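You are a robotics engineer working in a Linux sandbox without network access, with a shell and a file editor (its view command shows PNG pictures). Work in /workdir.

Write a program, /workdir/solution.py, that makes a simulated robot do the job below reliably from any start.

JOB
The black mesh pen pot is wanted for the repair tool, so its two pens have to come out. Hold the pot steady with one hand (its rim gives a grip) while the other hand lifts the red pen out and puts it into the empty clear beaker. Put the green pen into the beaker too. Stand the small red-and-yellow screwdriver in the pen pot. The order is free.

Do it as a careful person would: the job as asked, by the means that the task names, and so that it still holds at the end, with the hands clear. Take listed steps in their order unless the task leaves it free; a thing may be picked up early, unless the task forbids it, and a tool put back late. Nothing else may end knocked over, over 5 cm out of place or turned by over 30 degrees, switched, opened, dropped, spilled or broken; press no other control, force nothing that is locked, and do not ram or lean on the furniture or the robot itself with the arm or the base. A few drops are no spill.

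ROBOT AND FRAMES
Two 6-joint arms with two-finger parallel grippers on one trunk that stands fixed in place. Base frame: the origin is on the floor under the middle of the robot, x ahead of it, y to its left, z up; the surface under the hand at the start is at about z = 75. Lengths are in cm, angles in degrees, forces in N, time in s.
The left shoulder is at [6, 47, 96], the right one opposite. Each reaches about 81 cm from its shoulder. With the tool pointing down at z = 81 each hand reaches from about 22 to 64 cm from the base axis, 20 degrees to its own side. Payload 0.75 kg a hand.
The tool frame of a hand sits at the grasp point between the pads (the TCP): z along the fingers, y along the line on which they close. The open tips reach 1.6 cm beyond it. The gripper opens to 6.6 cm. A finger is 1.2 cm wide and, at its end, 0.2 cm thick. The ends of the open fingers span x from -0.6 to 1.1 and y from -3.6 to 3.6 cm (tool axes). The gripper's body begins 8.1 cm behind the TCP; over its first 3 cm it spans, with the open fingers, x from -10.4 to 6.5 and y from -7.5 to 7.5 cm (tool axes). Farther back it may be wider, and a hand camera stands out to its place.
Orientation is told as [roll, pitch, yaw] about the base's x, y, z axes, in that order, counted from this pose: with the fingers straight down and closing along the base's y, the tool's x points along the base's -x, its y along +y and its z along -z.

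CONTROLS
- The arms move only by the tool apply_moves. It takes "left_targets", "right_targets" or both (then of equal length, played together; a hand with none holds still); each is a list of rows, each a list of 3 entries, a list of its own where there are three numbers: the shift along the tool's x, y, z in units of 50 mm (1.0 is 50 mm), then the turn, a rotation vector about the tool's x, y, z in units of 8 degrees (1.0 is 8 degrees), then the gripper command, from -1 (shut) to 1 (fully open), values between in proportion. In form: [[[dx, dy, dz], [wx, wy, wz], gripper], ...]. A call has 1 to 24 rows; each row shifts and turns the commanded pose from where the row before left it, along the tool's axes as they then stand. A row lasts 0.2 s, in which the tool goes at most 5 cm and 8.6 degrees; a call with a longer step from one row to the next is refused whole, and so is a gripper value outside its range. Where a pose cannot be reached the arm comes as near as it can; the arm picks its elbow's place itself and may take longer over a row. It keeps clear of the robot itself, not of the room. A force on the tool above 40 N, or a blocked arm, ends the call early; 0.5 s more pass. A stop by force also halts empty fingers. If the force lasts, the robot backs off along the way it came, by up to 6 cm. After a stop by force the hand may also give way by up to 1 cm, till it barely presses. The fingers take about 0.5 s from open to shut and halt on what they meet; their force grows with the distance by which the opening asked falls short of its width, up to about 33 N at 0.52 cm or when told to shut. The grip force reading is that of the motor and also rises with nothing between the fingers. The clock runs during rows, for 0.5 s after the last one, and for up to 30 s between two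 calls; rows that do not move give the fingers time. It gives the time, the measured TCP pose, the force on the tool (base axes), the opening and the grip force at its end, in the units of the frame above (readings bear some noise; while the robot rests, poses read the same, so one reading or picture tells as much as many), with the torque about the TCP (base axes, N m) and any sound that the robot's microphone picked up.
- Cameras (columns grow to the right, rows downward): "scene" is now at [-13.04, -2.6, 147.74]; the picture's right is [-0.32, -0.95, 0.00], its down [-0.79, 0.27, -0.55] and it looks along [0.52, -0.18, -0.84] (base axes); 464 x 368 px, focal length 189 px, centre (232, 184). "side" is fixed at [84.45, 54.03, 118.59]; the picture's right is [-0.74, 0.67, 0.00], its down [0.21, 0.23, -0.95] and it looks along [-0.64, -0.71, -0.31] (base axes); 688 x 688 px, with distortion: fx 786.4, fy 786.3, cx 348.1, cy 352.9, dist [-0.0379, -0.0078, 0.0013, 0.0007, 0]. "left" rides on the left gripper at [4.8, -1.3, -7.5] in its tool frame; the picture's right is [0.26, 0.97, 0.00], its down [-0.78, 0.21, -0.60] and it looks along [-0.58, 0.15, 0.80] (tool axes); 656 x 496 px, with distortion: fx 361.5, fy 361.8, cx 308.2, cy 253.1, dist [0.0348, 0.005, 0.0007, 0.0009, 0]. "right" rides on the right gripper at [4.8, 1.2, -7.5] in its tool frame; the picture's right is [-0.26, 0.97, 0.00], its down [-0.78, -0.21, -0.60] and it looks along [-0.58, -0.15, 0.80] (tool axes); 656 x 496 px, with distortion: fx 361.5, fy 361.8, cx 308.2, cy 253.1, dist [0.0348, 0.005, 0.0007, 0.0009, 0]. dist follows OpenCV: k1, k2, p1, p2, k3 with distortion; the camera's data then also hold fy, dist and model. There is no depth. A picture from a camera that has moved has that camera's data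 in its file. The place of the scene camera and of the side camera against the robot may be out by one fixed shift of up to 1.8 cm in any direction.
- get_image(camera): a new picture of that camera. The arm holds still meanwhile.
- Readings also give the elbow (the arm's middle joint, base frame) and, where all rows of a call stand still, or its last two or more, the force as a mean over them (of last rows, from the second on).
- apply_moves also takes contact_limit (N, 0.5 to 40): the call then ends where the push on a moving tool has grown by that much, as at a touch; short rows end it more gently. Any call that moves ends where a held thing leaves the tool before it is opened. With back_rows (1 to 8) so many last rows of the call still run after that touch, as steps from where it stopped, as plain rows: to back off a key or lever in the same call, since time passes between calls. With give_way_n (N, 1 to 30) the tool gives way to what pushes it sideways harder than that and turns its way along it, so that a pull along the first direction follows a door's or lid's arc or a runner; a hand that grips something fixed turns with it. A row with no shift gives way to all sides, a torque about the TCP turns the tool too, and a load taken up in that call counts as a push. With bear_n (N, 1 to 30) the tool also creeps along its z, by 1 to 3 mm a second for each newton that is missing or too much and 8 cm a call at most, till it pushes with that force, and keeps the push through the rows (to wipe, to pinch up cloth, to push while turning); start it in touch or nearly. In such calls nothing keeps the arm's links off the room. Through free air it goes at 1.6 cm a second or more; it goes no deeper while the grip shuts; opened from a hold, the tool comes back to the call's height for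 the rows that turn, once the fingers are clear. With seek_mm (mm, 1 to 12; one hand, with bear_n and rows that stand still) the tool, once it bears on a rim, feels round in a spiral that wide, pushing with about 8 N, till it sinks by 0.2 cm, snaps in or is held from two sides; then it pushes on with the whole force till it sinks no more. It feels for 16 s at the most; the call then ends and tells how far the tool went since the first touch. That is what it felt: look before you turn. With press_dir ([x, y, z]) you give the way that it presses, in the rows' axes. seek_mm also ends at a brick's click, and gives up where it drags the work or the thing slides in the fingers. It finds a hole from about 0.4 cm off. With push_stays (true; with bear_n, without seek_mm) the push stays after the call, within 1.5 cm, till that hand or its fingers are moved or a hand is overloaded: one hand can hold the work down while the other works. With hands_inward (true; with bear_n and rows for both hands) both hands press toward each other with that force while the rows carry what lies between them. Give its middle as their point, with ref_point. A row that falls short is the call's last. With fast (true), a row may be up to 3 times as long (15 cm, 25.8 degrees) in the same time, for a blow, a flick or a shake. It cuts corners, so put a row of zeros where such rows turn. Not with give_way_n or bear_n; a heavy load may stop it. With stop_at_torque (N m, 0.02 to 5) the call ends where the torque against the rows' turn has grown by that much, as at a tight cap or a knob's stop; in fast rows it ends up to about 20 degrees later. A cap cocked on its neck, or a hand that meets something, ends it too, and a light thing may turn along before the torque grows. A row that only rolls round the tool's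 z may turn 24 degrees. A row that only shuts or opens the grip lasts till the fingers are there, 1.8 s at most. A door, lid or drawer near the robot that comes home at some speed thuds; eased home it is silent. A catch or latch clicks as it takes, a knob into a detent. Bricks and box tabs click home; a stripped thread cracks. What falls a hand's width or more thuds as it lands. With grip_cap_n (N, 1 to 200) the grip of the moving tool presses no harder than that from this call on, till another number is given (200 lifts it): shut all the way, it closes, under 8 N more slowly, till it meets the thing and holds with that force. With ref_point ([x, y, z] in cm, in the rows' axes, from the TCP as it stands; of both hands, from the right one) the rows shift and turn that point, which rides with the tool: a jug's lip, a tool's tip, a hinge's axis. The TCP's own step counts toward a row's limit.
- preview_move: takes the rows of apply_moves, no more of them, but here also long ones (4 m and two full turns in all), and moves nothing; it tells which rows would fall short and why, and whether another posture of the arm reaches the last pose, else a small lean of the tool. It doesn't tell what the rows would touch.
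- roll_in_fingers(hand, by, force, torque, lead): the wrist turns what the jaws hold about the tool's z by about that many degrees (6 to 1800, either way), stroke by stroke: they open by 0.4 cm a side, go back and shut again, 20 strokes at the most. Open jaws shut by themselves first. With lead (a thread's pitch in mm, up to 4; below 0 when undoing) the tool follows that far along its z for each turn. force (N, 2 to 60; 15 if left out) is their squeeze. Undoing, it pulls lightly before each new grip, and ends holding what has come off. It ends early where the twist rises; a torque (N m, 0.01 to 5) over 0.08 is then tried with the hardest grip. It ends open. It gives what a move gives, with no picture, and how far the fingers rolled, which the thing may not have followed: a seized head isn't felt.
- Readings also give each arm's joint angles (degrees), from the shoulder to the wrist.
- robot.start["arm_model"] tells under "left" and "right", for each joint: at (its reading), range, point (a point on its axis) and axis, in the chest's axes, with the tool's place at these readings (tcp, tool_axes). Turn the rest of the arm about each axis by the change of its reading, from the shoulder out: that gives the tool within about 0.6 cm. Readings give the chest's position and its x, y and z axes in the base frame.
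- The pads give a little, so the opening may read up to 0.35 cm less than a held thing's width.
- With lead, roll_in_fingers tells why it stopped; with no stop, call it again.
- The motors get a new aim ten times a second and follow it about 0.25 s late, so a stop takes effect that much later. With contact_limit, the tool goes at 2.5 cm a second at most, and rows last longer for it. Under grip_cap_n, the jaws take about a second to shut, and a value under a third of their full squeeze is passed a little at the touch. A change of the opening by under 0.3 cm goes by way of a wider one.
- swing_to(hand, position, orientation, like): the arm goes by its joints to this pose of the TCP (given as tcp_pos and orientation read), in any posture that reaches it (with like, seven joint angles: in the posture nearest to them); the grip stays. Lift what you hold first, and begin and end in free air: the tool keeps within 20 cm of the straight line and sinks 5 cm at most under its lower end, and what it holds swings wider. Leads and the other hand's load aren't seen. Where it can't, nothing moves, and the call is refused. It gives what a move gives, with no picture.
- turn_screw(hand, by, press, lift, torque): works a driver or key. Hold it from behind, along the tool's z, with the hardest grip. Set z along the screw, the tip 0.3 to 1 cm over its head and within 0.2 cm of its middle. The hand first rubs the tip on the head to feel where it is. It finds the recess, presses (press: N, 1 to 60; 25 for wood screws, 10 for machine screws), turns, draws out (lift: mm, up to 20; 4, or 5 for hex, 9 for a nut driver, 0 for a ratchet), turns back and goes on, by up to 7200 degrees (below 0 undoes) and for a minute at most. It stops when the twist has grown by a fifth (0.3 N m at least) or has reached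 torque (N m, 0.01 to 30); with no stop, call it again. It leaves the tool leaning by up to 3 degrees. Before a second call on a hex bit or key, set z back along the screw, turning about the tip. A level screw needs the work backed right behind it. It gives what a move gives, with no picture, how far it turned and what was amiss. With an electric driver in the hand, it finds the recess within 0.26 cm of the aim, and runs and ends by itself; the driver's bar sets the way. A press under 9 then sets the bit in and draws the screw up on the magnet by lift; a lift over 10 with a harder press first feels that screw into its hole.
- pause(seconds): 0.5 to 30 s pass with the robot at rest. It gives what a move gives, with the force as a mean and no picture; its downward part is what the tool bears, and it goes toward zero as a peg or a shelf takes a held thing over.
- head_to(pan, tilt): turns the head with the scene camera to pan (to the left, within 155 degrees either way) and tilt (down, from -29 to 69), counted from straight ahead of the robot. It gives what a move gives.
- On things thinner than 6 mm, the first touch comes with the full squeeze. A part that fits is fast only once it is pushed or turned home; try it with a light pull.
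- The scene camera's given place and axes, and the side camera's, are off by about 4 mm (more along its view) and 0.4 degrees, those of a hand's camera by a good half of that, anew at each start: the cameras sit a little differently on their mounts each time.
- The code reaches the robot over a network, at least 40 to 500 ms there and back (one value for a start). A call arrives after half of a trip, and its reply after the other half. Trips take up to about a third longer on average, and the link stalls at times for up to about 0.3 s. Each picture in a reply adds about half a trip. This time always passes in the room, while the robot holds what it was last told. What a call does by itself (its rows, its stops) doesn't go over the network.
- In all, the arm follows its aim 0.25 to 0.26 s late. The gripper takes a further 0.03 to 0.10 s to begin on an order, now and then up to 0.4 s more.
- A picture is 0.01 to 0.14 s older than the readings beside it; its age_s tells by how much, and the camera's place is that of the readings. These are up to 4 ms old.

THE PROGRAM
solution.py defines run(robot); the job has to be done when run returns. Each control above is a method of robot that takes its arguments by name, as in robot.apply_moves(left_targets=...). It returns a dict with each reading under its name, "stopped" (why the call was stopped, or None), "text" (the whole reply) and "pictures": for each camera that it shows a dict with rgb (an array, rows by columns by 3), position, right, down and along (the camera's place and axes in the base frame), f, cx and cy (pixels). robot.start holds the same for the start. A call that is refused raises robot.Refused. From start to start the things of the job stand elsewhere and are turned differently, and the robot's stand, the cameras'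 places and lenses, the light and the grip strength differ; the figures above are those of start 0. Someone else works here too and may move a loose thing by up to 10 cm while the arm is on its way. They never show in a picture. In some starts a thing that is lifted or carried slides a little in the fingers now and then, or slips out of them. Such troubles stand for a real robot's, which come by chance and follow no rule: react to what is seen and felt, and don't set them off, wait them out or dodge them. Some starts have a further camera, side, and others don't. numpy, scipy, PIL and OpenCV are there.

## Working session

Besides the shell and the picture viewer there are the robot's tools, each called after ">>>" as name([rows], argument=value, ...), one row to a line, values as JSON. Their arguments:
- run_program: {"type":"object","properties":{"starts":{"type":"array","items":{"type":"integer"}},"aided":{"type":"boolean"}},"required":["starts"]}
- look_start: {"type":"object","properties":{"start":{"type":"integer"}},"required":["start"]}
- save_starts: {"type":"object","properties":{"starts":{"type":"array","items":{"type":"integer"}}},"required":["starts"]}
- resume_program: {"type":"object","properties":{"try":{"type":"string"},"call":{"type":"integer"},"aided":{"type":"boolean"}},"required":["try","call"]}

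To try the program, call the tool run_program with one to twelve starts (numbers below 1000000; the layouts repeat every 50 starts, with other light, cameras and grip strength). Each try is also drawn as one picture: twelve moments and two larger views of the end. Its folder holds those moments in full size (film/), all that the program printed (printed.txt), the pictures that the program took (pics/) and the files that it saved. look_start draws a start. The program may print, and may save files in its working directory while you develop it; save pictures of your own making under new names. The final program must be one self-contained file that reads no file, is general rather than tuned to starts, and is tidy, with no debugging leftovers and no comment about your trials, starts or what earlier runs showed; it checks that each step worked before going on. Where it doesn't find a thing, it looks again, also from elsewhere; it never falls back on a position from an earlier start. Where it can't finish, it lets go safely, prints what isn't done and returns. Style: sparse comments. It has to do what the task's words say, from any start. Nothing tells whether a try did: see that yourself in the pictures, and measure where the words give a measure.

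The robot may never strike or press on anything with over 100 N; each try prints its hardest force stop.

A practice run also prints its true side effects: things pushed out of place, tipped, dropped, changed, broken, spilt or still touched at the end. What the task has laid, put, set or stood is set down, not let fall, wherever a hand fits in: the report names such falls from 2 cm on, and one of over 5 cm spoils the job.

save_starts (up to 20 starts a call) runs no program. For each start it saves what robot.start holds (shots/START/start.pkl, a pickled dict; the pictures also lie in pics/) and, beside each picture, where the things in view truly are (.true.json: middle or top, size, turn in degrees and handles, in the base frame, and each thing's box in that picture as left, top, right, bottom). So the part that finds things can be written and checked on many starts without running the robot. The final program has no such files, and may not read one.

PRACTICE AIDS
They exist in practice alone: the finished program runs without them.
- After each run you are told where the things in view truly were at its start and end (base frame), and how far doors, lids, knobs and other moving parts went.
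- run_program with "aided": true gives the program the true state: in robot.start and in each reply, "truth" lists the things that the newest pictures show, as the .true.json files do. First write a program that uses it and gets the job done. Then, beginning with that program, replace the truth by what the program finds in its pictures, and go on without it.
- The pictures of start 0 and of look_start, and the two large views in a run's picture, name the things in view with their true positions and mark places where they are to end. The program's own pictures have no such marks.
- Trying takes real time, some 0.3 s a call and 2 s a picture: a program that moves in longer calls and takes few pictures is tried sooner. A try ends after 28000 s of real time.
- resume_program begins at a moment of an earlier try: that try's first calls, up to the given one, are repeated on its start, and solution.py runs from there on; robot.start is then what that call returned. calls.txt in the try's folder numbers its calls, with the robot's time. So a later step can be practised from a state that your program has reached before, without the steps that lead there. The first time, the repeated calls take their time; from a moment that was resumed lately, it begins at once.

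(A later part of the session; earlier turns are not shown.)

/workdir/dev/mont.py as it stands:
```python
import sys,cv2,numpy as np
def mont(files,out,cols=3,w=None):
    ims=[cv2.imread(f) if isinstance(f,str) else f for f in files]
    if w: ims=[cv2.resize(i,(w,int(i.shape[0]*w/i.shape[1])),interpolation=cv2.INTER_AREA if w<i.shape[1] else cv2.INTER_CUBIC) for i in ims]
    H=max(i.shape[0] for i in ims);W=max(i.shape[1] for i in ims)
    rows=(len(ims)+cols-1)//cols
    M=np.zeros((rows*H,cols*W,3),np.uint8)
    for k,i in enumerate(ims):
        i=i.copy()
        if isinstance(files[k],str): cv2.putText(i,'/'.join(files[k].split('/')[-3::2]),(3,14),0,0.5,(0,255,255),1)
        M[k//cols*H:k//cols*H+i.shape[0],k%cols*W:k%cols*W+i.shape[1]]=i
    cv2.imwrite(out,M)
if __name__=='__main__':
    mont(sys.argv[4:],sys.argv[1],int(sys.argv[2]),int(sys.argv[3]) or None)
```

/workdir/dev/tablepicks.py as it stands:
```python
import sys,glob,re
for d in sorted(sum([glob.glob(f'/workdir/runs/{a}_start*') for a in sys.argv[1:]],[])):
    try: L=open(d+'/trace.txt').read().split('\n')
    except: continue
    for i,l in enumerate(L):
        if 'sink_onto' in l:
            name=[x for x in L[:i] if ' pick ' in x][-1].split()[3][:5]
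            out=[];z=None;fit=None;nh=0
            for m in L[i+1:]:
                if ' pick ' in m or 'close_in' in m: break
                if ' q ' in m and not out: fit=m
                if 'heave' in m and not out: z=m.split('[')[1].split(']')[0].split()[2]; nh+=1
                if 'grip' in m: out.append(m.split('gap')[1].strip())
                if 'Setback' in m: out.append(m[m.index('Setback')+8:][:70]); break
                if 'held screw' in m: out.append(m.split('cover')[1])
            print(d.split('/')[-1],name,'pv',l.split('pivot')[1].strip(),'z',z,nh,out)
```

>>> run_program(starts=[356,358,359,360,363,364,365,366,367,372])

```text
start 356: the program ran to its end; ended at 326 s after 154 calls; force stops 0; side effects: none; picture: runs/068_start356/film.png
truly, at the start (base frame, cm): pen pot middle [27.6, -15.7, 79.9], turned 71.0 degrees; pen middle [28.6, -15.3, 81.4], turned 72.0 degrees; beaker top [25.1, 6.0, 75.4], turned 100.0 degrees; pen middle [26.9, -14.7, 81.4], turned 68.0 degrees; red screwdriver middle [53.1, -12.2, 75.7], turned -151.0 degrees; pen pot top [27.6, -15.7, 75.4], turned 71.0 degrees; lab beaker middle [25.1, 5.8, 79.7], turned 100.0 degrees; thumb stick middle [42.6, -2.0, 78.2], turned to -0.0 degrees (shut 0.0, open 20.0); ribbon cable middle [45.4, -4.3, 77.7], turned to 0.1 degrees (shut 0.0, open 50.0); worn battery pack middle [41.8, -4.4, 75.3], turned -34.0 degrees; ribbon loop middle [47.1, -5.3, 78.1], turned to -0.0 degrees (shut 0.0, open 50.0); thumb stick middle [48.7, 1.1, 78.3], turned to -0.0 degrees (shut 0.0, open 20.0); opened gamepad middle [46.6, -1.7, 76.6], turned -90.0 degrees; flex contact pad middle [49.6, -7.7, 78.3], turned to 1.5 degrees (shut 0.0, open 50.0); flex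 tail middle [52.3, -2.4, 78.4], turned to -0.0 degrees (shut 0.0, open 50.0); key board middle [50.6, -4.1, 77.2], turned -90.0 degrees
truly, at the end (base frame, cm): pen pot middle [27.3, -15.5, 79.9], turned 75.0 degrees; pen middle [23.7, 5.9, 82.0], turned 179.0 degrees; beaker top [25.1, 6.0, 75.4], turned 100.0 degrees; pen middle [23.6, 4.4, 82.4], turned -130.0 degrees; red screwdriver middle [27.3, -15.5, 80.1], turned 141.0 degrees; pen pot top [27.3, -15.5, 75.4], turned 75.0 degrees; swivel cap middle [25.0, -13.6, 85.2], turned to -0.4 degrees (shut 0.0, open 360.0); cordless soldering iron middle [42.8, 41.7, 76.2], turned -90.0 degrees; soldering tray middle [46.5, 41.0, 75.7], turned -90.0 degrees; green circuit board middle [49.2, 36.0, 75.6], turned -90.0 degrees; tweezer leg middle [42.8, -21.1, 75.5], turned to -0.0 degrees (shut 0.0, open 4.0); pair of tweezers middle [43.2, -19.9, 75.5], turned -134.0 degrees; inner frame middle [49.3, -19.3, 75.7], turned -123.0 degrees; blue circuit board middle [58.5, 39.0, 75.3], turned -90.0 degrees; test key middle [58.7, -47.4, 76.8], slid to -0.0 (shut 0.0, open 0.2); solder reel middle [57.9, 47.2, 76.2], turned -130.0 degrees
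truly, parts that move: thumb stick turns from 0 (shut) to 20 (open) degrees: -0 at the start, -0 to -0 on the way, -0 at the end; ribbon cable turns from 0 (shut) to 50 (open) degrees: 0.1 at the start, 0.1 to 0.1 on the way, 0.1 at the end; ribbon loop turns from 0 (shut) to 50 (open) degrees: -0 at the start, -0 to -0 on the way, -0 at the end; thumb stick turns from 0 (shut) to 20 (open) degrees: -0 at the start, -0 to -0 on the way, -0 at the end; flex contact pad turns from 0 (shut) to 50 (open) degrees: 1.5 at the start, 1.5 to 1.5 on the way, 1.5 at the end; flex tail turns from 0 (shut) to 50 (open) degrees: -0 at the start, -0 to -0 on the way, -0 at the end; tweezer leg turns from 0 (shut) to 4 (open) degrees: -0 at the start, -0 to -0 on the way, -0 at the end; iron's power key slides from 0 (shut) to 2 (open) mm: -0 at the start, -0 to -0 on the way, -0 at the end
48 near r lifted 23
154 Done: both pens are in the beaker and the screwdriver stands in the pen pot.

start 358: the program ran to its end; ended at 331 s after 157 calls; force stops 0; side effects: none; picture: runs/068_start358/film.png
truly, at the start (base frame, cm): pen pot middle [24.5, -5.3, 79.9], turned -62.0 degrees; pen middle [24.1, -6.4, 81.4], turned -61.0 degrees; beaker top [37.9, 13.0, 75.4], turned 30.0 degrees; pen middle [25.7, -5.4, 81.4], turned -65.0 degrees; red screwdriver middle [58.1, -7.2, 75.7], turned -151.0 degrees; pen pot top [24.5, -5.3, 75.4], turned -62.0 degrees; lab beaker middle [37.7, 12.9, 79.7], turned 30.0 degrees; pair of tweezers middle [48.2, -14.9, 75.5], turned -134.0 degrees; tweezer leg middle [47.8, -16.1, 75.5], turned to -0.0 degrees (shut 0.0, open 4.0); thumb stick middle [47.6, 3.0, 78.2], turned to -0.0 degrees (shut 0.0, open 20.0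); swivel cap middle [52.9, -10.1, 75.8], turned to -0.0 degrees (shut 0.0, open 360.0); ribbon cable middle [50.4, 0.7, 77.7], turned to 0.1 degrees (shut 0.0, open 50.0); worn battery pack middle [46.8, 0.6, 75.3], turned -34.0 degrees; ribbon loop middle [52.1, -0.3, 78.1], turned to -0.0 degrees (shut 0.0, open 50.0); inner frame middle [54.3, -14.3, 75.7], turned -123.0 degrees; flex contact pad middle [54.6, -2.6, 78.3], turned to 1.5 degrees (shut 0.0, open 50.0)
truly, at the end (base frame, cm): pen pot middle [25.2, -5.9, 79.9], turned -51.0 degrees; pen middle [37.3, 11.4, 81.9], turned -111.0 degrees; beaker top [37.9, 13.0, 75.4], turned 30.0 degrees; pen middle [36.8, 12.6, 81.6], turned -111.0 degrees; red screwdriver middle [24.8, -5.2, 80.2], turned 137.0 degrees; pen pot top [25.2, -5.9, 75.4], turned -51.0 degrees; cordless soldering iron middle [47.8, 46.7, 76.2], turned -90.0 degrees; lab beaker middle [37.7, 12.9, 79.7], turned 30.0 degrees; green circuit board middle [54.2, 41.0, 75.6], turned -90.0 degrees; soldering tray middle [51.5, 46.0, 75.7], turned -90.0 degrees; red circuit board middle [46.5, -52.0, 75.3], turned -90.0 degrees; tweezer leg middle [47.8, -16.1, 75.5], turned to -0.0 degrees (shut 0.0, open 4.0); pair of tweezers middle [48.2, -14.9, 75.5], turned -134.0 degrees; swivel cap middle [22.9, -3.4, 85.5], turned to 2.7 degrees (shut 0.0, open 360.0); test key middle [63.7, -42.4, 76.8], slid to -0.0 (shut 0.0, open 0.2)
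truly, parts that move: tweezer leg turns from 0 (shut) to 4 (open) degrees: -0 at the start, -0 to -0 on the way, -0 at the end; thumb stick turns from 0 (shut) to 20 (open) degrees: -0 at the start, -0 to -0 on the way, -0 at the end; swivel cap turns from 0 (shut) to 360 (open) degrees: -0 at the start, -0.4 to 2.7 on the way, 2.7 at the end; ribbon cable turns from 0 (shut) to 50 (open) degrees: 0.1 at the start, 0.1 to 0.1 on the way, 0.1 at the end; ribbon loop turns from 0 (shut) to 50 (open) degrees: -0 at the start, -0 to -0 on the way, -0 at the end; flex contact pad turns from 0 (shut) to 50 (open) degrees: 1.5 at the start, 1.5 to 1.5 on the way, 1.5 at the end; thumb stick turns from 0 (shut) to 20 (open) degrees: -0 at the start, -0 to -0 on the way, -0 at the end; thumb stick turns from 0 (shut) to 20 (open) degrees: -0 at the start, -0 to -0 on the way, -0 at the end
49 near g lifted 56
157 Done: both pens are in the beaker and the screwdriver stands in the pen pot.

start 359: the program ran to its end; ended at 378 s after 171 calls; force stops 0; side effects: none; picture: runs/068_start359/film.png
truly, at the start (base frame, cm): pen pot middle [29.5, -0.6, 79.9], turned 153.0 degrees; pen middle [29.2, 0.5, 81.4], turned 154.0 degrees; beaker top [31.5, 14.1, 75.4], turned 92.0 degrees; pen middle [28.4, -1.2, 81.4], turned 150.0 degrees; red screwdriver middle [53.1, -12.2, 75.7], turned -151.0 degrees; pen pot top [29.5, -0.6, 75.4], turned 153.0 degrees; lab beaker middle [31.5, 13.9, 79.7], turned 92.0 degrees; thumb stick middle [42.6, -2.0, 78.2], turned to -0.0 degrees (shut 0.0, open 20.0); thumb stick middle [48.7, 1.1, 78.3], turned to -0.0 degrees (shut 0.0, open 20.0); opened gamepad middle [46.6, -1.7, 76.6], turned -90.0 degrees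; ribbon cable middle [45.4, -4.3, 77.7], turned to 0.1 degrees (shut 0.0, open 50.0); ribbon loop middle [47.1, -5.3, 78.1], turned to -0.0 degrees (shut 0.0, open 50.0); worn battery pack middle [41.8, -4.4, 75.3], turned -34.0 degrees; flex tail middle [52.3, -2.4, 78.4], turned to -0.0 degrees (shut 0.0, open 50.0); key board middle [50.6, -4.1, 77.2], turned -90.0 degrees; flex contact pad middle [49.6, -7.7, 78.3], turned to 1.5 degrees (shut 0.0, open 50.0)
truly, at the end (base frame, cm): pen pot middle [29.8, -0.2, 79.9], turned 152.0 degrees; pen middle [31.9, 13.0, 81.5], turned -104.0 degrees; beaker top [31.5, 14.1, 75.4], turned 92.0 degrees; pen middle [30.1, 14.9, 81.9], turned 149.0 degrees; red screwdriver middle [30.2, -0.7, 79.9], turned 122.0 degrees; pen pot top [29.8, -0.2, 75.4], turned 152.0 degrees; cordless soldering iron middle [42.8, 41.7, 76.2], turned -90.0 degrees; soldering tray middle [46.5, 41.0, 75.7], turned -90.0 degrees; green circuit board middle [49.2, 36.0, 75.6], turned -90.0 degrees; tweezer leg middle [42.8, -21.1, 75.5], turned to -0.0 degrees (shut 0.0, open 4.0); pair of tweezers middle [43.2, -19.9, 75.5], turned -134.0 degrees; lab beaker middle [31.5, 13.9, 79.7], turned 92.0 degrees; inner frame middle [49.3, -19.3, 75.7], turned -123.0 degrees; test key middle [58.7, -47.4, 76.8], slid to -0.0 (shut 0.0, open 0.2); blue circuit board middle [58.5, 39.0, 75.3], turned -90.0 degrees; red circuit board middle [41.5, -57.0, 75.3], turned -90.0 degrees
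truly, parts that move: thumb stick turns from 0 (shut) to 20 (open) degrees: -0 at the start, -0 to -0 on the way, -0 at the end; thumb stick turns from 0 (shut) to 20 (open) degrees: -0 at the start, -0 to -0 on the way, -0 at the end; ribbon cable turns from 0 (shut) to 50 (open) degrees: 0.1 at the start, 0.1 to 0.1 on the way, 0.1 at the end; ribbon loop turns from 0 (shut) to 50 (open) degrees: -0 at the start, -0 to -0 on the way, -0 at the end; flex tail turns from 0 (shut) to 50 (open) degrees: -0 at the start, -0 to -0 on the way, -0 at the end; flex contact pad turns from 0 (shut) to 50 (open) degrees: 1.5 at the start, 1.5 to 1.5 on the way, 1.5 at the end; tweezer leg turns from 0 (shut) to 4 (open) degrees: -0 at the start, -0 to -0 on the way, -0 at the end; swivel cap turns from 0 (shut) to 360 (open) degrees: -0 at the start, -0 to 0.8 on the way, 0.8 at the end
41 Setback: the left arm stopped: stopped in row 3 (left hand): the held thing left the tool; the commanded pose 
43 Setback: the red pen is not in the fingers.
57 near r lifted 0
97 Setback: the red pen has turned in the fingers.
171 Done: both pens are in the beaker and the screwdriver stands in the pen pot.

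start 360: the program ran to its end; ended at 288 s after 149 calls; force stops 0; side effects: none; picture: runs/068_start360/film.png
truly, at the start (base frame, cm): pen pot middle [26.5, -4.2, 79.9], turned 63.0 degrees; pen middle [27.6, -3.9, 81.4], turned 64.0 degrees; beaker top [25.7, 11.6, 75.4], turned 15.0 degrees; pen middle [25.9, -3.1, 81.4], turned 60.0 degrees; red screwdriver middle [58.1, -12.2, 75.7], turned -151.0 degrees; pen pot top [26.5, -4.2, 75.4], turned 63.0 degrees; lab beaker middle [25.5, 11.6, 79.7], turned 15.0 degrees; thumb stick middle [47.6, -2.0, 78.2], turned to -0.0 degrees (shut 0.0, open 20.0); thumb stick middle [53.7, 1.1, 78.3], turned to -0.0 degrees (shut 0.0, open 20.0); ribbon cable middle [50.4, -4.3, 77.7], turned to 0.1 degrees (shut 0.0, open 50.0); opened gamepad middle [51.6, -1.6, 76.6], turned -90.0 degrees; worn battery pack middle [46.8, -4.4, 75.3], turned -34.0 degrees; pair of tweezers middle [48.2, -19.9, 75.5], turned -134.0 degrees; tweezer leg middle [47.8, -21.1, 75.5], turned to -0.0 degrees (shut 0.0, open 4.0); flex tail middle [57.3, -2.4, 78.4], turned to -0.0 degrees (shut 0.0, open 50.0); flex contact pad middle [54.6, -7.6, 78.3], turned to 1.5 degrees (shut 0.0, open 50.0)
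truly, at the end (base frame, cm): pen pot middle [26.4, -4.0, 79.9], turned 63.0 degrees; pen middle [25.4, 12.7, 81.6], turned 59.0 degrees; beaker top [25.7, 11.6, 75.4], turned 15.0 degrees; pen middle [26.5, 11.0, 81.5], turned -51.0 degrees; red screwdriver middle [25.6, -3.8, 80.1], turned 75.0 degrees; pen pot top [26.4, -4.0, 75.4], turned 63.0 degrees; iron's power key middle [47.8, 41.6, 77.2], slid to -0.0 (shut 0.0, open 0.2); cordless soldering iron middle [47.8, 41.7, 76.2], turned -90.0 degrees; tweezer leg middle [47.8, -21.1, 75.5], turned to -0.0 degrees (shut 0.0, open 4.0); pair of tweezers middle [48.2, -19.9, 75.5], turned -134.0 degrees; soldering tray middle [51.5, 41.0, 75.7], turned -90.0 degrees; green circuit board middle [54.2, 36.0, 75.6], turned -90.0 degrees; inner frame middle [54.3, -19.3, 75.7], turned -123.0 degrees; lab beaker middle [25.5, 11.6, 79.7], turned 15.0 degrees; red circuit board middle [46.5, -57.0, 75.3], turned -90.0 degrees; swivel cap middle [26.4, -1.1, 85.3], turned to -0.4 degrees (shut 0.0, open 360.0)
truly, parts that move: thumb stick turns from 0 (shut) to 20 (open) degrees: -0 at the start, -0 to -0 on the way, -0 at the end; thumb stick turns from 0 (shut) to 20 (open) degrees: -0 at the start, -0 to -0 on the way, -0 at the end; ribbon cable turns from 0 (shut) to 50 (open) degrees: 0.1 at the start, 0.1 to 0.1 on the way, 0.1 at the end; tweezer leg turns from 0 (shut) to 4 (open) degrees: -0 at the start, -0 to -0 on the way, -0 at the end; flex tail turns from 0 (shut) to 50 (open) degrees: -0 at the start, -0 to -0 on the way, -0 at the end; flex contact pad turns from 0 (shut) to 50 (open) degrees: 1.5 at the start, 1.5 to 1.5 on the way, 1.5 at the end; flex cable turns from 0 (shut) to 50 (open) degrees: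 -0 at the start, -0 to -0 on the way, -0 at the end; ribbon loop turns from 0 (shut) to 50 (open) degrees: -0 at the start, -0 to -0 on the way, -0 at the end
44 near r lifted 1
149 Done: both pens are in the beaker and the screwdriver stands in the pen pot.

start 363: the program ran to its end; ended at 312 s after 159 calls; force stops 0; side effects: none; picture: runs/068_start363/film.png
truly, at the start (base frame, cm): pen pot middle [29.8, 5.8, 79.9], turned -91.0 degrees; pen middle [28.9, 5.1, 81.4], turned -90.0 degrees; beaker top [30.7, 16.2, 75.4], turned -76.0 degrees; pen middle [30.8, 5.1, 81.4], turned -94.0 degrees; red screwdriver middle [53.1, -12.2, 75.7], turned -151.0 degrees; pen pot top [29.8, 5.8, 75.4], turned -91.0 degrees; lab beaker middle [30.7, 16.4, 79.7], turned -76.0 degrees; thumb stick middle [42.6, -2.0, 78.2], turned to -0.0 degrees (shut 0.0, open 20.0); ribbon cable middle [45.4, -4.3, 77.7], turned to 0.1 degrees (shut 0.0, open 50.0); worn battery pack middle [41.8, -4.4, 75.3], turned -34.0 degrees; ribbon loop middle [47.1, -5.3, 78.1], turned to -0.0 degrees (shut 0.0, open 50.0); flex contact pad middle [49.6, -7.6, 78.3], turned to 1.5 degrees (shut 0.0, open 50.0); thumb stick middle [48.7, 1.1, 78.3], turned to -0.0 degrees (shut 0.0, open 20.0); opened gamepad middle [46.6, -1.6, 76.6], turned -90.0 degrees; pair of tweezers middle [43.2, -19.9, 75.5], turned -134.0 degrees; key board middle [50.6, -4.1, 77.2], turned -90.0 degrees
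truly, at the end (base frame, cm): pen pot middle [29.1, 6.1, 79.9], turned -90.0 degrees; pen middle [29.2, 15.1, 82.1], turned -141.0 degrees; beaker top [30.7, 16.3, 75.4], turned -76.0 degrees; pen middle [31.2, 14.8, 81.9], turned -108.0 degrees; red screwdriver middle [29.0, 6.1, 80.1], turned 94.0 degrees; pen pot top [29.1, 6.1, 75.4], turned -90.0 degrees; iron's power key middle [42.8, 41.6, 77.2], slid to -0.0 (shut 0.0, open 0.2); cordless soldering iron middle [42.8, 41.7, 76.2], turned -90.0 degrees; soldering tray middle [46.5, 41.0, 75.7], turned -90.0 degrees; green circuit board middle [49.2, 36.0, 75.6], turned -90.0 degrees; swivel cap middle [28.8, 9.0, 85.2], turned to 0.8 degrees (shut 0.0, open 360.0); lab beaker middle [30.7, 16.4, 79.7], turned -76.0 degrees; tweezer leg middle [42.8, -21.1, 75.5], turned to -0.0 degrees (shut 0.0, open 4.0); pair of tweezers middle [43.2, -19.9, 75.5], turned -134.0 degrees; inner frame middle [49.3, -19.3, 75.7], turned -123.0 degrees; blue circuit board middle [58.5, 39.0, 75.3], turned -90.0 degrees
truly, parts that move: thumb stick turns from 0 (shut) to 20 (open) degrees: -0 at the start, -0 to -0 on the way, -0 at the end; ribbon cable turns from 0 (shut) to 50 (open) degrees: 0.1 at the start, 0.1 to 0.1 on the way, 0.1 at the end; ribbon loop turns from 0 (shut) to 50 (open) degrees: -0 at the start, -0 to -0 on the way, -0 at the end; flex contact pad turns from 0 (shut) to 50 (open) degrees: 1.5 at the start, 1.5 to 1.5 on the way, 1.5 at the end; thumb stick turns from 0 (shut) to 20 (open) degrees: -0 at the start, -0 to -0 on the way, -0 at the end; iron's power key slides from 0 (shut) to 2 (open) mm: -0 at the start, -0 to -0 on the way, -0 at the end; tweezer leg turns from 0 (shut) to 4 (open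) degrees: -0 at the start, -0 to -0 on the way, -0 at the end; test key slides from 0 (shut) to 2 (open) mm: -0 at the start, -0 to -0 on the way, -0 at the end
42 near g lifted 3
49 Setback: the beaker is not under the hand.
159 Done: both pens are in the beaker and the screwdriver stands in the pen pot.

start 364: the program ran to its end; ended at 333 s after 169 calls; force stops 0; side effects: none; picture: runs/068_start364/film.png
truly, at the start (base frame, cm): pen pot middle [27.4, -17.4, 79.9], turned -29.0 degrees; pen middle [27.6, -18.5, 81.4], turned -29.0 degrees; beaker top [29.7, 10.1, 75.4], turned -119.0 degrees; pen middle [28.5, -16.9, 81.4], turned -32.0 degrees; red screwdriver middle [58.1, -17.2, 75.7], turned -151.0 degrees; pen pot top [27.4, -17.4, 75.4], turned -29.0 degrees; lab beaker middle [29.8, 10.2, 79.7], turned -119.0 degrees; thumb stick middle [47.6, -7.0, 78.2], turned to -0.0 degrees (shut 0.0, open 20.0); tweezer leg middle [47.8, -26.1, 75.5], turned to -0.0 degrees (shut 0.0, open 4.0); pair of tweezers middle [48.2, -24.9, 75.5], turned -134.0 degrees; ribbon cable middle [50.4, -9.3, 77.7], turned to 0.1 degrees (shut 0.0, open 50.0); worn battery pack middle [46.8, -9.4, 75.3], turned -34.0 degrees; thumb stick middle [53.7, -3.9, 78.3], turned to -0.0 degrees (shut 0.0, open 20.0); opened gamepad middle [51.6, -6.7, 76.6], turned -90.0 degrees; ribbon loop middle [52.1, -10.3, 78.1], turned to -0.0 degrees (shut 0.0, open 50.0); inner frame middle [54.3, -24.3, 75.7], turned -123.0 degrees
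truly, at the end (base frame, cm): pen pot middle [27.4, -17.9, 79.9], turned -34.0 degrees; pen middle [30.0, 8.3, 81.9], turned -101.0 degrees; beaker top [29.7, 10.1, 75.4], turned -119.0 degrees; pen middle [29.2, 9.2, 82.2], turned -65.0 degrees; red screwdriver middle [26.9, -17.6, 80.2], turned 148.0 degrees; pen pot top [27.4, -17.9, 75.4], turned -34.0 degrees; swivel cap middle [24.6, -16.2, 85.5], turned to -0.2 degrees (shut 0.0, open 360.0); iron's power key middle [47.8, 36.6, 77.2], slid to -0.0 (shut 0.0, open 0.2); cordless soldering iron middle [47.8, 36.7, 76.2], turned -90.0 degrees; pair of tweezers middle [48.2, -24.9, 75.5], turned -134.0 degrees; tweezer leg middle [47.8, -26.1, 75.5], turned to -0.0 degrees (shut 0.0, open 4.0); soldering tray middle [51.5, 36.0, 75.7], turned -90.0 degrees; green circuit board middle [54.2, 31.0, 75.6], turned -90.0 degrees; inner frame middle [54.3, -24.3, 75.7], turned -123.0 degrees; lab beaker middle [29.8, 10.2, 79.7], turned -119.0 degrees; flex contact pad middle [54.6, -12.7, 78.3], turned to 1.5 degrees (shut 0.0, open 50.0)
truly, parts that move: thumb stick turns from 0 (shut) to 20 (open) degrees: -0 at the start, -0 to -0 on the way, -0 at the end; tweezer leg turns from 0 (shut) to 4 (open) degrees: -0 at the start, -0 to -0 on the way, -0 at the end; ribbon cable turns from 0 (shut) to 50 (open) degrees: 0.1 at the start, 0.1 to 0.1 on the way, 0.1 at the end; thumb stick turns from 0 (shut) to 20 (open) degrees: -0 at the start, -0 to -0 on the way, -0 at the end; ribbon loop turns from 0 (shut) to 50 (open) degrees: -0 at the start, -0 to -0 on the way, -0 at the end; flex contact pad turns from 0 (shut) to 50 (open) degrees: 1.5 at the start, 1.5 to 1.5 on the way, 1.5 at the end; swivel cap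 turns from 0 (shut) to 360 (open) degrees: -0 at the start, -0.5 to 0.2 on the way, -0.2 at the end; iron's power key slides from 0 (shut) to 2 (open) mm: -0 at the start, -0 to -0 on the way, -0 at the end
36 Setback: the red pen is not where it was.
55 near g lifted 57
169 Done: both pens are in the beaker and the screwdriver stands in the pen pot.

start 365: the program ran to its end; ended at 663 s after 347 calls; force stops 0; side effects: none; picture: runs/068_start365/film.png
truly, at the start (base frame, cm): pen pot middle [25.2, 2.3, 79.9], turned -105.0 degrees; pen middle [24.2, 1.8, 81.4], turned -105.0 degrees; beaker top [38.5, 9.7, 75.4], turned 124.0 degrees; pen middle [26.0, 1.4, 81.4], turned -108.0 degrees; red screwdriver middle [58.1, -12.2, 75.7], turned -151.0 degrees; pen pot top [25.2, 2.3, 75.4], turned -105.0 degrees; thumb stick middle [47.6, -2.0, 78.2], turned to -0.0 degrees (shut 0.0, open 20.0); ribbon cable middle [50.4, -4.3, 77.7], turned to 0.1 degrees (shut 0.0, open 50.0); worn battery pack middle [46.8, -4.4, 75.3], turned -34.0 degrees; ribbon loop middle [52.1, -5.3, 78.1], turned to -0.0 degrees (shut 0.0, open 50.0); lab beaker middle [38.6, 9.6, 79.7], turned 124.0 degrees; pair of tweezers middle [48.2, -19.9, 75.5], turned -134.0 degrees; tweezer leg middle [47.8, -21.1, 75.5], turned to -0.0 degrees (shut 0.0, open 4.0); flex contact pad middle [54.6, -7.6, 78.3], turned to 1.5 degrees (shut 0.0, open 50.0); swivel cap middle [52.9, -15.1, 75.8], turned to -0.0 degrees (shut 0.0, open 360.0); opened gamepad middle [51.6, -1.6, 76.6], turned -90.0 degrees
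truly, at the end (base frame, cm): pen pot middle [25.1, 2.2, 79.9], turned -106.0 degrees; pen middle [31.5, 16.3, 75.5], turned -122.0 degrees; beaker top [38.5, 9.7, 75.4], turned 124.0 degrees; pen middle [38.7, 8.9, 81.6], turned -86.0 degrees; red screwdriver middle [25.7, 1.8, 79.9], turned 145.0 degrees; pen pot top [25.1, 2.2, 75.4], turned -106.0 degrees; cordless soldering iron middle [47.8, 41.7, 76.2], turned -90.0 degrees; soldering tray middle [51.5, 41.0, 75.7], turned -90.0 degrees; green circuit board middle [54.2, 36.0, 75.6], turned -90.0 degrees; tweezer leg middle [47.8, -21.1, 75.5], turned to -0.0 degrees (shut 0.0, open 4.0); pair of tweezers middle [48.2, -19.9, 75.5], turned -134.0 degrees; lab beaker middle [38.6, 9.5, 79.7], turned 124.0 degrees; inner frame middle [54.3, -19.3, 75.7], turned -123.0 degrees; red circuit board middle [46.5, -57.0, 75.3], turned -90.0 degrees; swivel cap middle [22.9, 3.8, 84.8], turned to -0.1 degrees (shut 0.0, open 360.0); kitchen scale tare button middle [47.4, 61.5, 76.9], slid to -0.0 (shut 0.0, open 0.2)
truly, parts that move: thumb stick turns from 0 (shut) to 20 (open) degrees: -0 at the start, -0 to -0 on the way, -0 at the end; ribbon cable turns from 0 (shut) to 50 (open) degrees: 0.1 at the start, 0.1 to 0.1 on the way, 0.1 at the end; ribbon loop turns from 0 (shut) to 50 (open) degrees: -0 at the start, -0 to -0 on the way, -0 at the end; tweezer leg turns from 0 (shut) to 4 (open) degrees: -0 at the start, -0 to -0 on the way, -0 at the end; flex contact pad turns from 0 (shut) to 50 (open) degrees: 1.5 at the start, 1.5 to 1.5 on the way, 1.5 at the end; swivel cap turns from 0 (shut) to 360 (open) degrees: -0 at the start, -0.1 to 0.1 on the way, -0.1 at the end; thumb stick turns from 0 (shut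) to 20 (open) degrees: -0 at the start, -0 to -0 on the way, -0 at the end; thumb stick turns from 0 (shut) to 20 (open) degrees: -0 at the start, -0 to -0 on the way, -0 at the end
37 near g lifted 54
139 Setback: the fingers missed the red pen.
157 Setback: the fingers missed the red pen.
178 Setback: the fingers missed the red pen.
200 Setback: the fingers missed the red pen.
218 Setback: the fingers missed the red pen.
237 Setback: the fingers missed the red pen.
258 Setback: the fingers missed the red pen.
280 Setback: the fingers missed the red pen.
300 Setback: the fingers missed the red pen.
347 Not done: the red pen is not in the beaker.

start 366: the program ran to its end; ended at 620 s after 301 calls; force stops 0; side effects: hinge pin was pushed out of place; picture: runs/068_start366/film.png
truly, at the start (base frame, cm): pen pot middle [25.8, -10.8, 79.9], turned 157.0 degrees; pen middle [25.5, -9.7, 81.4], turned 157.0 degrees; beaker top [23.9, 21.6, 75.4], turned -7.0 degrees; pen middle [24.8, -11.4, 81.4], turned 154.0 degrees; red screwdriver middle [53.1, -12.2, 75.7], turned -151.0 degrees; pen pot top [25.8, -10.8, 75.4], turned 157.0 degrees; lab beaker middle [23.7, 21.6, 79.7], turned -7.0 degrees; thumb stick middle [42.6, -2.0, 78.2], turned to -0.0 degrees (shut 0.0, open 20.0); thumb stick middle [48.7, 1.1, 78.3], turned to -0.0 degrees (shut 0.0, open 20.0); opened gamepad middle [46.6, -1.6, 76.6], turned -90.0 degrees; ribbon cable middle [45.4, -4.3, 77.7], turned to 0.1 degrees (shut 0.0, open 50.0); ribbon loop middle [47.1, -5.3, 78.1], turned to -0.0 degrees (shut 0.0, open 50.0); worn battery pack middle [41.8, -4.4, 75.3], turned -34.0 degrees; flex tail middle [52.3, -2.4, 78.4], turned to -0.0 degrees (shut 0.0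, open 50.0); tweezer leg middle [42.8, -21.1, 75.5], turned to -0.0 degrees (shut 0.0, open 4.0); pair of tweezers middle [43.2, -19.9, 75.5], turned -134.0 degrees
truly, at the end (base frame, cm): pen pot middle [25.8, -11.0, 79.9], turned 156.0 degrees; pen middle [24.1, 20.4, 81.7], turned -127.0 degrees; beaker top [23.9, 21.6, 75.4], turned -7.0 degrees; pen middle [22.8, 20.6, 82.0], turned -127.0 degrees; red screwdriver middle [26.3, -11.1, 79.8], turned 158.0 degrees; pen pot top [25.8, -11.0, 75.4], turned 156.0 degrees; cordless soldering iron middle [42.8, 41.7, 76.2], turned -90.0 degrees; soldering tray middle [46.5, 41.0, 75.7], turned -90.0 degrees; green circuit board middle [49.2, 36.0, 75.6], turned -90.0 degrees; lab beaker middle [23.7, 21.6, 79.7], turned -7.0 degrees; tweezer leg middle [42.8, -21.1, 75.5], turned to -0.0 degrees (shut 0.0, open 4.0); pair of tweezers middle [43.2, -19.9, 75.5], turned -134.0 degrees; swivel cap middle [23.3, -9.9, 84.7], turned to 9.2 degrees (shut 0.0, open 360.0); inner frame middle [49.3, -19.3, 75.7], turned -123.0 degrees; blue circuit board middle [58.5, 39.0, 75.3], turned -90.0 degrees; test key middle [58.7, -47.4, 76.8], slid to -0.0 (shut 0.0, open 0.2)
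truly, parts that move: thumb stick turns from 0 (shut) to 20 (open) degrees: -0 at the start, -0 to -0 on the way, -0 at the end; thumb stick turns from 0 (shut) to 20 (open) degrees: -0 at the start, -0 to -0 on the way, -0 at the end; ribbon cable turns from 0 (shut) to 50 (open) degrees: 0.1 at the start, 0.1 to 0.1 on the way, 0.1 at the end; ribbon loop turns from 0 (shut) to 50 (open) degrees: -0 at the start, -0 to -0 on the way, -0 at the end; flex tail turns from 0 (shut) to 50 (open) degrees: -0 at the start, -0 to -0 on the way, -0 at the end; tweezer leg turns from 0 (shut) to 4 (open) degrees: -0 at the start, -0 to -0 on the way, -0 at the end; flex contact pad turns from 0 (shut) to 50 (open) degrees: 1.5 at the start, 1.5 to 1.5 on the way, 1.5 at the end; flex cable turns from 0 (shut) to 50 (open) degrees: -0 at the start, -0 to -0 on the way, -0 at the end
40 Setback: something is in the way of the left hand.
58 Setback: the left arm stopped: stopped in row 12 (left hand): the held thing left the tool; the commanded pose
60 Setback: the red pen is not in the fingers.
191 Setback: the right arm stopped: stopped in row 7 (right hand): the held thing left the tool; the commanded pos
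192 Setback: the screwdriver is not in the fingers.
233 Setback: the right arm stopped: stopped in row 8 (right hand): the held thing left the tool; the commanded pos
234 Setback: the screwdriver is not in the fingers.
301 Done: both pens are in the beaker and the screwdriver stands in the pen pot.

start 367: the program ran to its end; ended at 366 s after 172 calls; force stops 0; side effects: none; picture: runs/068_start367/film.png
truly, at the start (base frame, cm): pen pot middle [27.3, -14.7, 79.9], turned -160.0 degrees; pen middle [26.3, -14.2, 81.4], turned -160.0 degrees; beaker top [28.0, -2.5, 75.4], turned 37.0 degrees; pen middle [27.0, -15.9, 81.4], turned -163.0 degrees; red screwdriver middle [53.1, -17.2, 75.7], turned -151.0 degrees; pen pot top [27.3, -14.7, 75.4], turned -160.0 degrees; kitchen scale tare button middle [42.4, 56.5, 76.9], slid to -0.0 (shut 0.0, open 0.2); iron's power key middle [42.8, 36.6, 77.2], slid to -0.0 (shut 0.0, open 0.2); cordless soldering iron middle [42.8, 36.7, 76.2], turned -90.0 degrees; soldering tray middle [46.5, 36.0, 75.7], turned -90.0 degrees; tweezer leg middle [42.8, -26.1, 75.5], turned to -0.0 degrees (shut 0.0, open 4.0); pair of tweezers middle [43.2, -24.9, 75.5], turned -134.0 degrees; inner frame middle [49.3, -24.3, 75.7], turned -123.0 degrees; kitchen scale middle [51.0, 62.0, 75.9], turned -90.0 degrees; solder reel middle [57.9, 42.2, 76.2], turned -130.0 degrees; green circuit board middle [49.2, 31.0, 75.6], turned -90.0 degrees
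truly, at the end (base frame, cm): pen pot middle [27.2, -15.0, 79.9], turned -159.0 degrees; pen middle [27.2, -2.2, 81.4], turned 155.0 degrees; beaker top [28.0, -2.5, 75.4], turned 37.0 degrees; pen middle [29.0, -3.6, 81.6], turned 1.0 degrees; red screwdriver middle [27.0, -14.9, 80.1], turned 109.0 degrees; pen pot top [27.2, -15.0, 75.4], turned -159.0 degrees; iron's power key middle [42.8, 36.6, 77.2], slid to -0.0 (shut 0.0, open 0.2); swivel cap middle [26.1, -12.2, 85.3], turned to 1.3 degrees (shut 0.0, open 360.0); cordless soldering iron middle [42.8, 36.7, 76.2], turned -90.0 degrees; tweezer leg middle [42.8, -26.1, 75.5], turned to -0.0 degrees (shut 0.0, open 4.0); pair of tweezers middle [43.2, -24.9, 75.5], turned -134.0 degrees; soldering tray middle [46.5, 36.0, 75.7], turned -90.0 degrees; inner frame middle [49.3, -24.3, 75.7], turned -123.0 degrees; green circuit board middle [49.2, 31.0, 75.6], turned -90.0 degrees; flex contact pad middle [49.6, -12.7, 78.3], turned to 1.5 degrees (shut 0.0, open 50.0); kitchen scale tare button middle [42.4, 56.5, 76.9], slid to -0.0 (shut 0.0, open 0.2)
truly, parts that move: kitchen scale tare button slides from 0 (shut) to 2 (open) mm: -0 at the start, -0 to -0 on the way, -0 at the end; iron's power key slides from 0 (shut) to 2 (open) mm: -0 at the start, -0 to -0 on the way, -0 at the end; tweezer leg turns from 0 (shut) to 4 (open) degrees: -0 at the start, -0 to -0 on the way, -0 at the end; cure key slides from 0 (shut) to 2 (open) mm: -0 at the start, -0 to -0 on the way, -0 at the end; swivel cap turns from 0 (shut) to 360 (open) degrees: -0 at the start, -0 to 1.3 on the way, 1.3 at the end; thumb stick turns from 0 (shut) to 20 (open) degrees: -0 at the start, -0 to -0 on the way, -0 at the end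; ribbon cable turns from 0 (shut) to 50 (open) degrees: 0.1 at the start, 0.1 to 0.1 on the way, 0.1 at the end; ribbon loop turns from 0 (shut) to 50 (open) degrees: -0 at the start, -0 to -0 on the way, -0 at the end
46 near g lifted 80
84 Setback: the fingers missed the green pen.
172 Done: both pens are in the beaker and the screwdriver stands in the pen pot.

start 372: the program ran to its end; ended at 305 s after 159 calls; force stops 0; side effects: none; picture: runs/068_start372/film.png
truly, at the start (base frame, cm): pen pot middle [35.3, -3.3, 79.9], turned -65.0 degrees; pen middle [34.8, -4.3, 81.4], turned -64.0 degrees; beaker top [35.1, 24.6, 75.4], turned -8.0 degrees; pen middle [36.5, -3.5, 81.4], turned -68.0 degrees; red screwdriver middle [58.1, -12.2, 75.7], turned -151.0 degrees; pen pot top [35.3, -3.3, 75.4], turned -65.0 degrees; pair of tweezers middle [48.2, -19.9, 75.5], turned -134.0 degrees; tweezer leg middle [47.8, -21.1, 75.5], turned to -0.0 degrees (shut 0.0, open 4.0); lab beaker middle [34.9, 24.6, 79.7], turned -8.0 degrees; swivel cap middle [52.9, -15.1, 75.8], turned to -0.0 degrees (shut 0.0, open 360.0); thumb stick middle [47.6, -2.0, 78.2], turned to -0.0 degrees (shut 0.0, open 20.0); inner frame middle [54.3, -19.3, 75.7], turned -123.0 degrees; ribbon cable middle [50.4, -4.3, 77.7], turned to 0.1 degrees (shut 0.0, open 50.0); ribbon loop middle [52.1, -5.3, 78.1], turned to -0.0 degrees (shut 0.0, open 50.0); flex contact pad middle [54.6, -7.7, 78.3], turned to 1.5 degrees (shut 0.0, open 50.0); worn battery pack middle [46.8, -4.4, 75.3], turned -34.0 degrees
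truly, at the end (base frame, cm): pen pot middle [35.5, -3.2, 79.9], turned -64.0 degrees; pen middle [33.3, 25.1, 81.8], turned -173.0 degrees; beaker top [35.1, 24.6, 75.4], turned -8.0 degrees; pen middle [34.8, 22.9, 82.0], turned -70.0 degrees; red screwdriver middle [36.1, -3.7, 80.3], turned -28.0 degrees; pen pot top [35.5, -3.2, 75.4], turned -64.0 degrees; lab beaker middle [34.9, 24.6, 79.7], turned -8.0 degrees; iron's power key middle [47.8, 41.6, 77.2], slid to -0.0 (shut 0.0, open 0.2); cordless soldering iron middle [47.8, 41.7, 76.2], turned -90.0 degrees; soldering tray middle [51.5, 41.0, 75.7], turned -90.0 degrees; swivel cap middle [38.5, -5.0, 85.6], turned to -0.9 degrees (shut 0.0, open 360.0); tweezer leg middle [47.8, -21.1, 75.5], turned to -0.0 degrees (shut 0.0, open 4.0); pair of tweezers middle [48.2, -19.9, 75.5], turned -134.0 degrees; green circuit board middle [54.2, 36.0, 75.6], turned -90.0 degrees; inner frame middle [54.3, -19.3, 75.7], turned -123.0 degrees; red circuit board middle [46.5, -57.0, 75.3], turned -90.0 degrees
truly, parts that move: tweezer leg turns from 0 (shut) to 4 (open) degrees: -0 at the start, -0 to -0 on the way, -0 at the end; swivel cap turns from 0 (shut) to 360 (open) degrees: -0 at the start, -0.9 to -0 on the way, -0.9 at the end; thumb stick turns from 0 (shut) to 20 (open) degrees: -0 at the start, -0 to -0 on the way, -0 at the end; ribbon cable turns from 0 (shut) to 50 (open) degrees: 0.1 at the start, 0.1 to 0.1 on the way, 0.1 at the end; ribbon loop turns from 0 (shut) to 50 (open) degrees: -0 at the start, -0 to -0 on the way, -0 at the end; flex contact pad turns from 0 (shut) to 50 (open) degrees: 1.5 at the start, 1.5 to 1.5 on the way, 1.5 at the end; thumb stick turns from 0 (shut) to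 20 (open) degrees: -0 at the start, -0 to -0 on the way, -0 at the end; thumb stick turns from 0 (shut) to 20 (open) degrees: -0 at the start, -0 to -0 on the way, -0 at the end
52 near r lifted 20
159 Done: both pens are in the beaker and the screwdriver stands in the pen pot.
```

```bash
cd /workdir/runs; f(){ echo "== $1"; awk -v a=$2 -v b=$3 '$1>=a && $1<=b' 068_start$1/trace.txt | grep -v "track" | sed 's/  */ /g' | cut -c1-135; }; f 365 34 58 | grep -v "beaker q"; f 365 121 140 | grep -v glide;  python ../dev/tablepicks.py 068 | grep "366\|365" | cut -c1-120
```

```text
== 365
34 glide right [22.94 -1.21 86.78] err [-0.1 0.06 0.03] F [-3.5, -11.0, 3.6] gap 1.64
35 grip right 0 gap 0.78 33.2
36 glide right [22.31 -2.77 94.16] err [-0.16 -0.09 -0.43] F [1.0, 0.5, -10.6] gap 0.56
37 PRINT near g lifted 54
38 glide right [21.99 -3.77 98.67] err [-0.37 0.02 0.04] F [0.3, 2.0, -10.4] gap 0.56
39 held red pen cover 92 s 11.6 pv 39
39 held green pen cover 0 s 12.2 pv -20
39 stand right
40 held red pen cover 82 s 11.0 pv 70
43 held red pen cover 61 s 11.1 pv 70
44 close_in right cost 0.9 
45 held red pen cover 57 s 11.2 pv 70
46 glide right [36.6 9.37 98.89] err [-0.04 0.09 -0.14] F [15.4, 17.5, -3.7] gap 0.47
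47 glide right [37.36 8.82 90.38] err [-0.03 0. 0.32] F [0.2, 0.1, 5.0] gap 0.47
48 glide right [37.36 8.82 90.38] err [ 0.11 -0.05 0.01] F [1.6, 1.1, 4.8] gap 0.47
50 glide right [37.51 8.73 89.64] err [-0.15 0.07 -0.14] F [-14.4, -14.6, 2.7] gap 0.47
51 glide right [37.55 8.7 88.89] err [-0.13 0.08 0.13] F [2.2, 2.0, 4.3] gap 0.37
52 glide right [37.59 8.66 88.14] err [-0.11 0.08 0.18] F [-5.0, -5.8, 4.3] gap 0.37
53 glide right [37.63 8.62 87.4 ] err [-0.09 0.15 0.12] F [2.5, 1.1, 6.4] gap 0.37
54 grip right 1.9 gap 1.86 0.0
55 glide right [38.13 5.72 91.42] err [-0.18 -0.03 -0.5 ] F [13.2, 16.3, -7.3] gap 1.86
55 look_into right beaker 
57 red pen q 0.01 [37.55 11.47 75.17] [-0.1 -0.03 0.99]
== 365
121 red pen q 0.81 [37.33 22.17 75.2 ] [-0.49 -0.87 0. ]
123 red pen q 0.87 [36.75 21.52 74.75] [-0.48 -0.88 -0.03]
123 pick left red pen cost 0.2 s 1.6 pivot 101
124 sink_onto left cost 0.2 s 1.6 pivot 101 
125 red pen q 0.9 [36.69 21.42 74.98] [-0.49 -0.87 -0.02]
127 red pen q 0.91 [36.71 21.49 75. ] [-0.49 -0.87 -0.02]
129 red pen q 0.81 [36.72 21.57 75.25] [-0.49 -0.87 -0.03]
132 heave left -0.83 [36.19 19.68 77.56] gap 2.17
133 red pen q 0.84 [36.71 21.5 75.16] [-0.49 -0.87 -0.02]
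134 heave left -0.25 [36.08 19.62 77.35] gap 2.17
135 heave left -0.18 [36.01 19.61 77.23] gap 2.17
136 heave left -0.14 [35.81 19.69 76.84] gap 2.17
137 grip left 0 gap 1.24 3.7
138 grip left 0 gap 1.15 32.9
139 grip left 2.2 gap 2.26 0.1
139 PRINT Setback: the fingers missed the red pen.
140 pick left red pen cost 0.0 s 1.5 pivot 100
068_start365 red pv 101 z 76.84 4 ['1.24 3.7', '1.15 32.9', '2.26 0.1', ' the fingers missed the red pen.']
068_start365 red pv 100 z 76.89 6 ['1.24 4.2', '1.15 33.0', '2.26 0.1', ' the fingers missed the red pen.']
068_start365 red pv 103 z 76.85 6 ['1.24 4.1', '1.15 33.1', '2.26 0.0', ' the fingers missed the red pen.']
068_start365 red pv 103 z 76.8 7 ['1.24 4.4', '1.15 33.0', '2.26 0.0', ' the fingers missed the red pen.']
068_start365 red pv 103 z 76.78 5 ['1.21 6.2', '1.15 32.7', '2.23 0.1', ' the fingers missed the red pen.']
068_start365 red pv 105 z 76.86 5 ['1.21 3.9', '1.15 33.2', '2.23 0.0', ' the fingers missed the red pen.']
068_start365 red pv 105 z 76.85 6 ['1.18 11.6', '1.15 32.7', '2.23 0.0', ' the fingers missed the red pen.']
068_start365 red pv 109 z 76.86 6 ['1.24 3.8', '1.15 33.4', '2.23 0.0', ' the fingers missed the red pen.']
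068_start365 red pv 106 z 76.91 5 ['1.24 4.3', '1.15 32.6', '2.23 0.0', ' the fingers missed the red pen.']
068_start365 screw pv -66 z 77.5 4 ['1.21 4.6', '1.12 33.3', ' 119 s 9.5 pv -66', ' 130 s 9.5 pv -66']
068_start366 screw pv -68 z 76.85 11 ['1.23 5.1', '1.12 21.8', ' the right arm stopped: stopped in row 7 (right hand): t
068_start366 screw pv 65 z 76.7 5 ['1.19 4.9', '1.12 24.1', ' the right arm stopped: stopped in row 8 (right hand): the 
068_start366 screw pv 65 z 76.7 4 ['1.26 4.0', '1.19 24.2', ' 237 s 10.1 pv 66', ' 232 s 10.1 pv 66']
```

```bash
cd /workdir/runs; f(){ echo "== $1"; awk -v a=$2 -v b=$3 '$1>=a && $1<=b' 068_start$1/trace.txt | grep -v "track" | sed 's/  */ /g' | cut -c1-115; }; f 366 172 235 | grep -v "glide\|pot q\|beaker q\|q 0.0\|look_into"; ls 068_start365/ovl | head -18 | tr '\n' ' '; python ../dev/mont.py /tmp/m.png 3 480 068_start365/ovl/0{29,39,40,45,49}.jpg 068_start366/ovl/192.jpg
```

```text
== 366
173 screwdriver q 0.8 [58.02 -9.52 74.67] [-0.86 -0.5 0.05]
175 heave right -0.74 [ 49.87 -14.05 77.58] gap 2.2
176 screwdriver q 0.78 [58.02 -9.46 74.7 ] [-0.86 -0.51 0.05]
177 heave right -0.23 [ 49.85 -14.15 77.19] gap 2.2
178 heave right -0.1 [ 49.85 -14.16 77.17] gap 2.2
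179 heave right -0.09 [ 49.84 -14.19 77.1 ] gap 2.2
180 heave right -0.07 [ 49.81 -14.21 77.03] gap 2.2
181 heave right -0.07 [ 49.72 -14.33 76.7 ] gap 2.2
182 heave right 1.7 [ 50.24 -14.07 78.66] gap 2.2
183 heave right -1.12 [ 50.05 -14.33 77.59] gap 2.2
184 screwdriver q 0.73 [58.05 -9.41 74.66] [-0.86 -0.51 0.05]
185 heave right -0.23 [ 49.93 -14.19 77.38] gap 2.2
186 heave right -0.16 [ 49.71 -14.35 76.97] gap 2.2
187 heave right -0.07 [ 49.7 -14.37 76.85] gap 2.2
188 grip right 0 gap 1.23 5.1
189 grip right 0 gap 1.12 21.8
190 heave right 2.2 [ 50.21 -13.82 79.09] gap 1.12
191 [call 191 apply_moves stopped in row 7 (right hand): the held thing left the tool; the commanded pose is now th
191 PRINT Setback: the right arm stopped: stopped in row 7 (right hand): the held thing left the tool; the commande
191 stand right
192 PRINT Setback: the screwdriver is not in the fingers.
192 find_rod screwdriver
208 screwdriver q 0.68 [56.48 -9.61 75.16] [-0.89 -0.45 0.02]
210 screwdriver q 0.73 [56.74 -8.77 74.56] [-0.89 -0.46 0.04]
210 pick right screwdriver cost 2.7 s 9.6 pivot 65
212 sink_onto right cost 2.7 s 9.6 pivot 65 
213 screwdriver q 0.93 [57.54 -8.89 74.79] [-0.9 -0.44 -0.01]
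215 screwdriver q 0.87 [57.59 -8.88 74.81] [-0.9 -0.43 -0.01]
217 screwdriver q 0.86 [57.6 -8.93 74.87] [-0.9 -0.43 -0.01]
219 screwdriver q 0.93 [57.53 -8.84 74.81] [-0.9 -0.43 0.02]
221 screwdriver q 0.92 [57.52 -8.84 74.8 ] [-0.9 -0.43 0.01]
224 heave right -0.85 [ 48.17 -13.46 77.4 ] gap 2.17
225 screwdriver q 0.95 [57.54 -8.88 74.98] [-0.9 -0.43 0.01]
226 heave right -0.24 [ 47.87 -13.48 76.88] gap 2.17
227 heave right -0.07 [ 47.8 -13.39 76.86] gap 2.17
228 heave right -0.07 [ 47.77 -13.37 76.81] gap 2.17
229 heave right -0.07 [ 47.73 -13.39 76.7 ] gap 2.17
230 grip right 0 gap 1.19 4.9
231 grip right 0 gap 1.12 24.1
232 heave right 2.2 [ 48.16 -12.96 78.65] gap 1.12
233 [call 233 apply_moves stopped in row 8 (right hand): the held thing left the tool; the commanded pose is now th
233 PRINT Setback: the right arm stopped: stopped in row 8 (right hand): the held thing left the tool; the commande
233 stand right
234 PRINT Setback: the screwdriver is not in the fingers.
234 find_rod screwdriver
003.jpg 005.jpg 007.jpg 009.jpg 011.jpg 014.jpg 016.jpg 025.jpg 027.jpg 030.jpg 037.jpg 039.jpg 040.jpg 043.jpg 045.jpg 049.jpg 057.jpg 059.jpg [ WARN:0@0.009] global loadsave.cpp:275 findDecoder imread_('068_start365/ovl/029.jpg'): can't open/read file: check file path/integrity
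Traceback (most recent call last):
  File "/workdir/runs/../dev/mont.py", line 14, in <module>
    mont(sys.argv[4:],sys.argv[1],int(sys.argv[2]),int(sys.argv[3]) or None)
    ~~~~^^^^^^^^^^^^^^^^^^^^^^^^^^^^^^^^^^^^^^^^^^^^^^^^^^^^^^^^^^^^^^^^^^^^
  File "/workdir/runs/../dev/mont.py", line 4, in mont
    if w: ims=[cv2.resize(i,(w,int(i.shape[0]*w/i.shape[1])),interpolation=cv2.INTER_AREA if w<i.shape[1] else cv2.INTER_CUBIC) for i in ims]
                                   ^^^^^^^
AttributeError: 'NoneType' object has no attribute 'shape'
```

```bash
cd /workdir/runs; python ../dev/mont.py /tmp/m.png 3 480 068_start365/ovl/0{30,39,40,45,49}.jpg 068_start366/ovl/192.jpg
```

```text
(no output)
```

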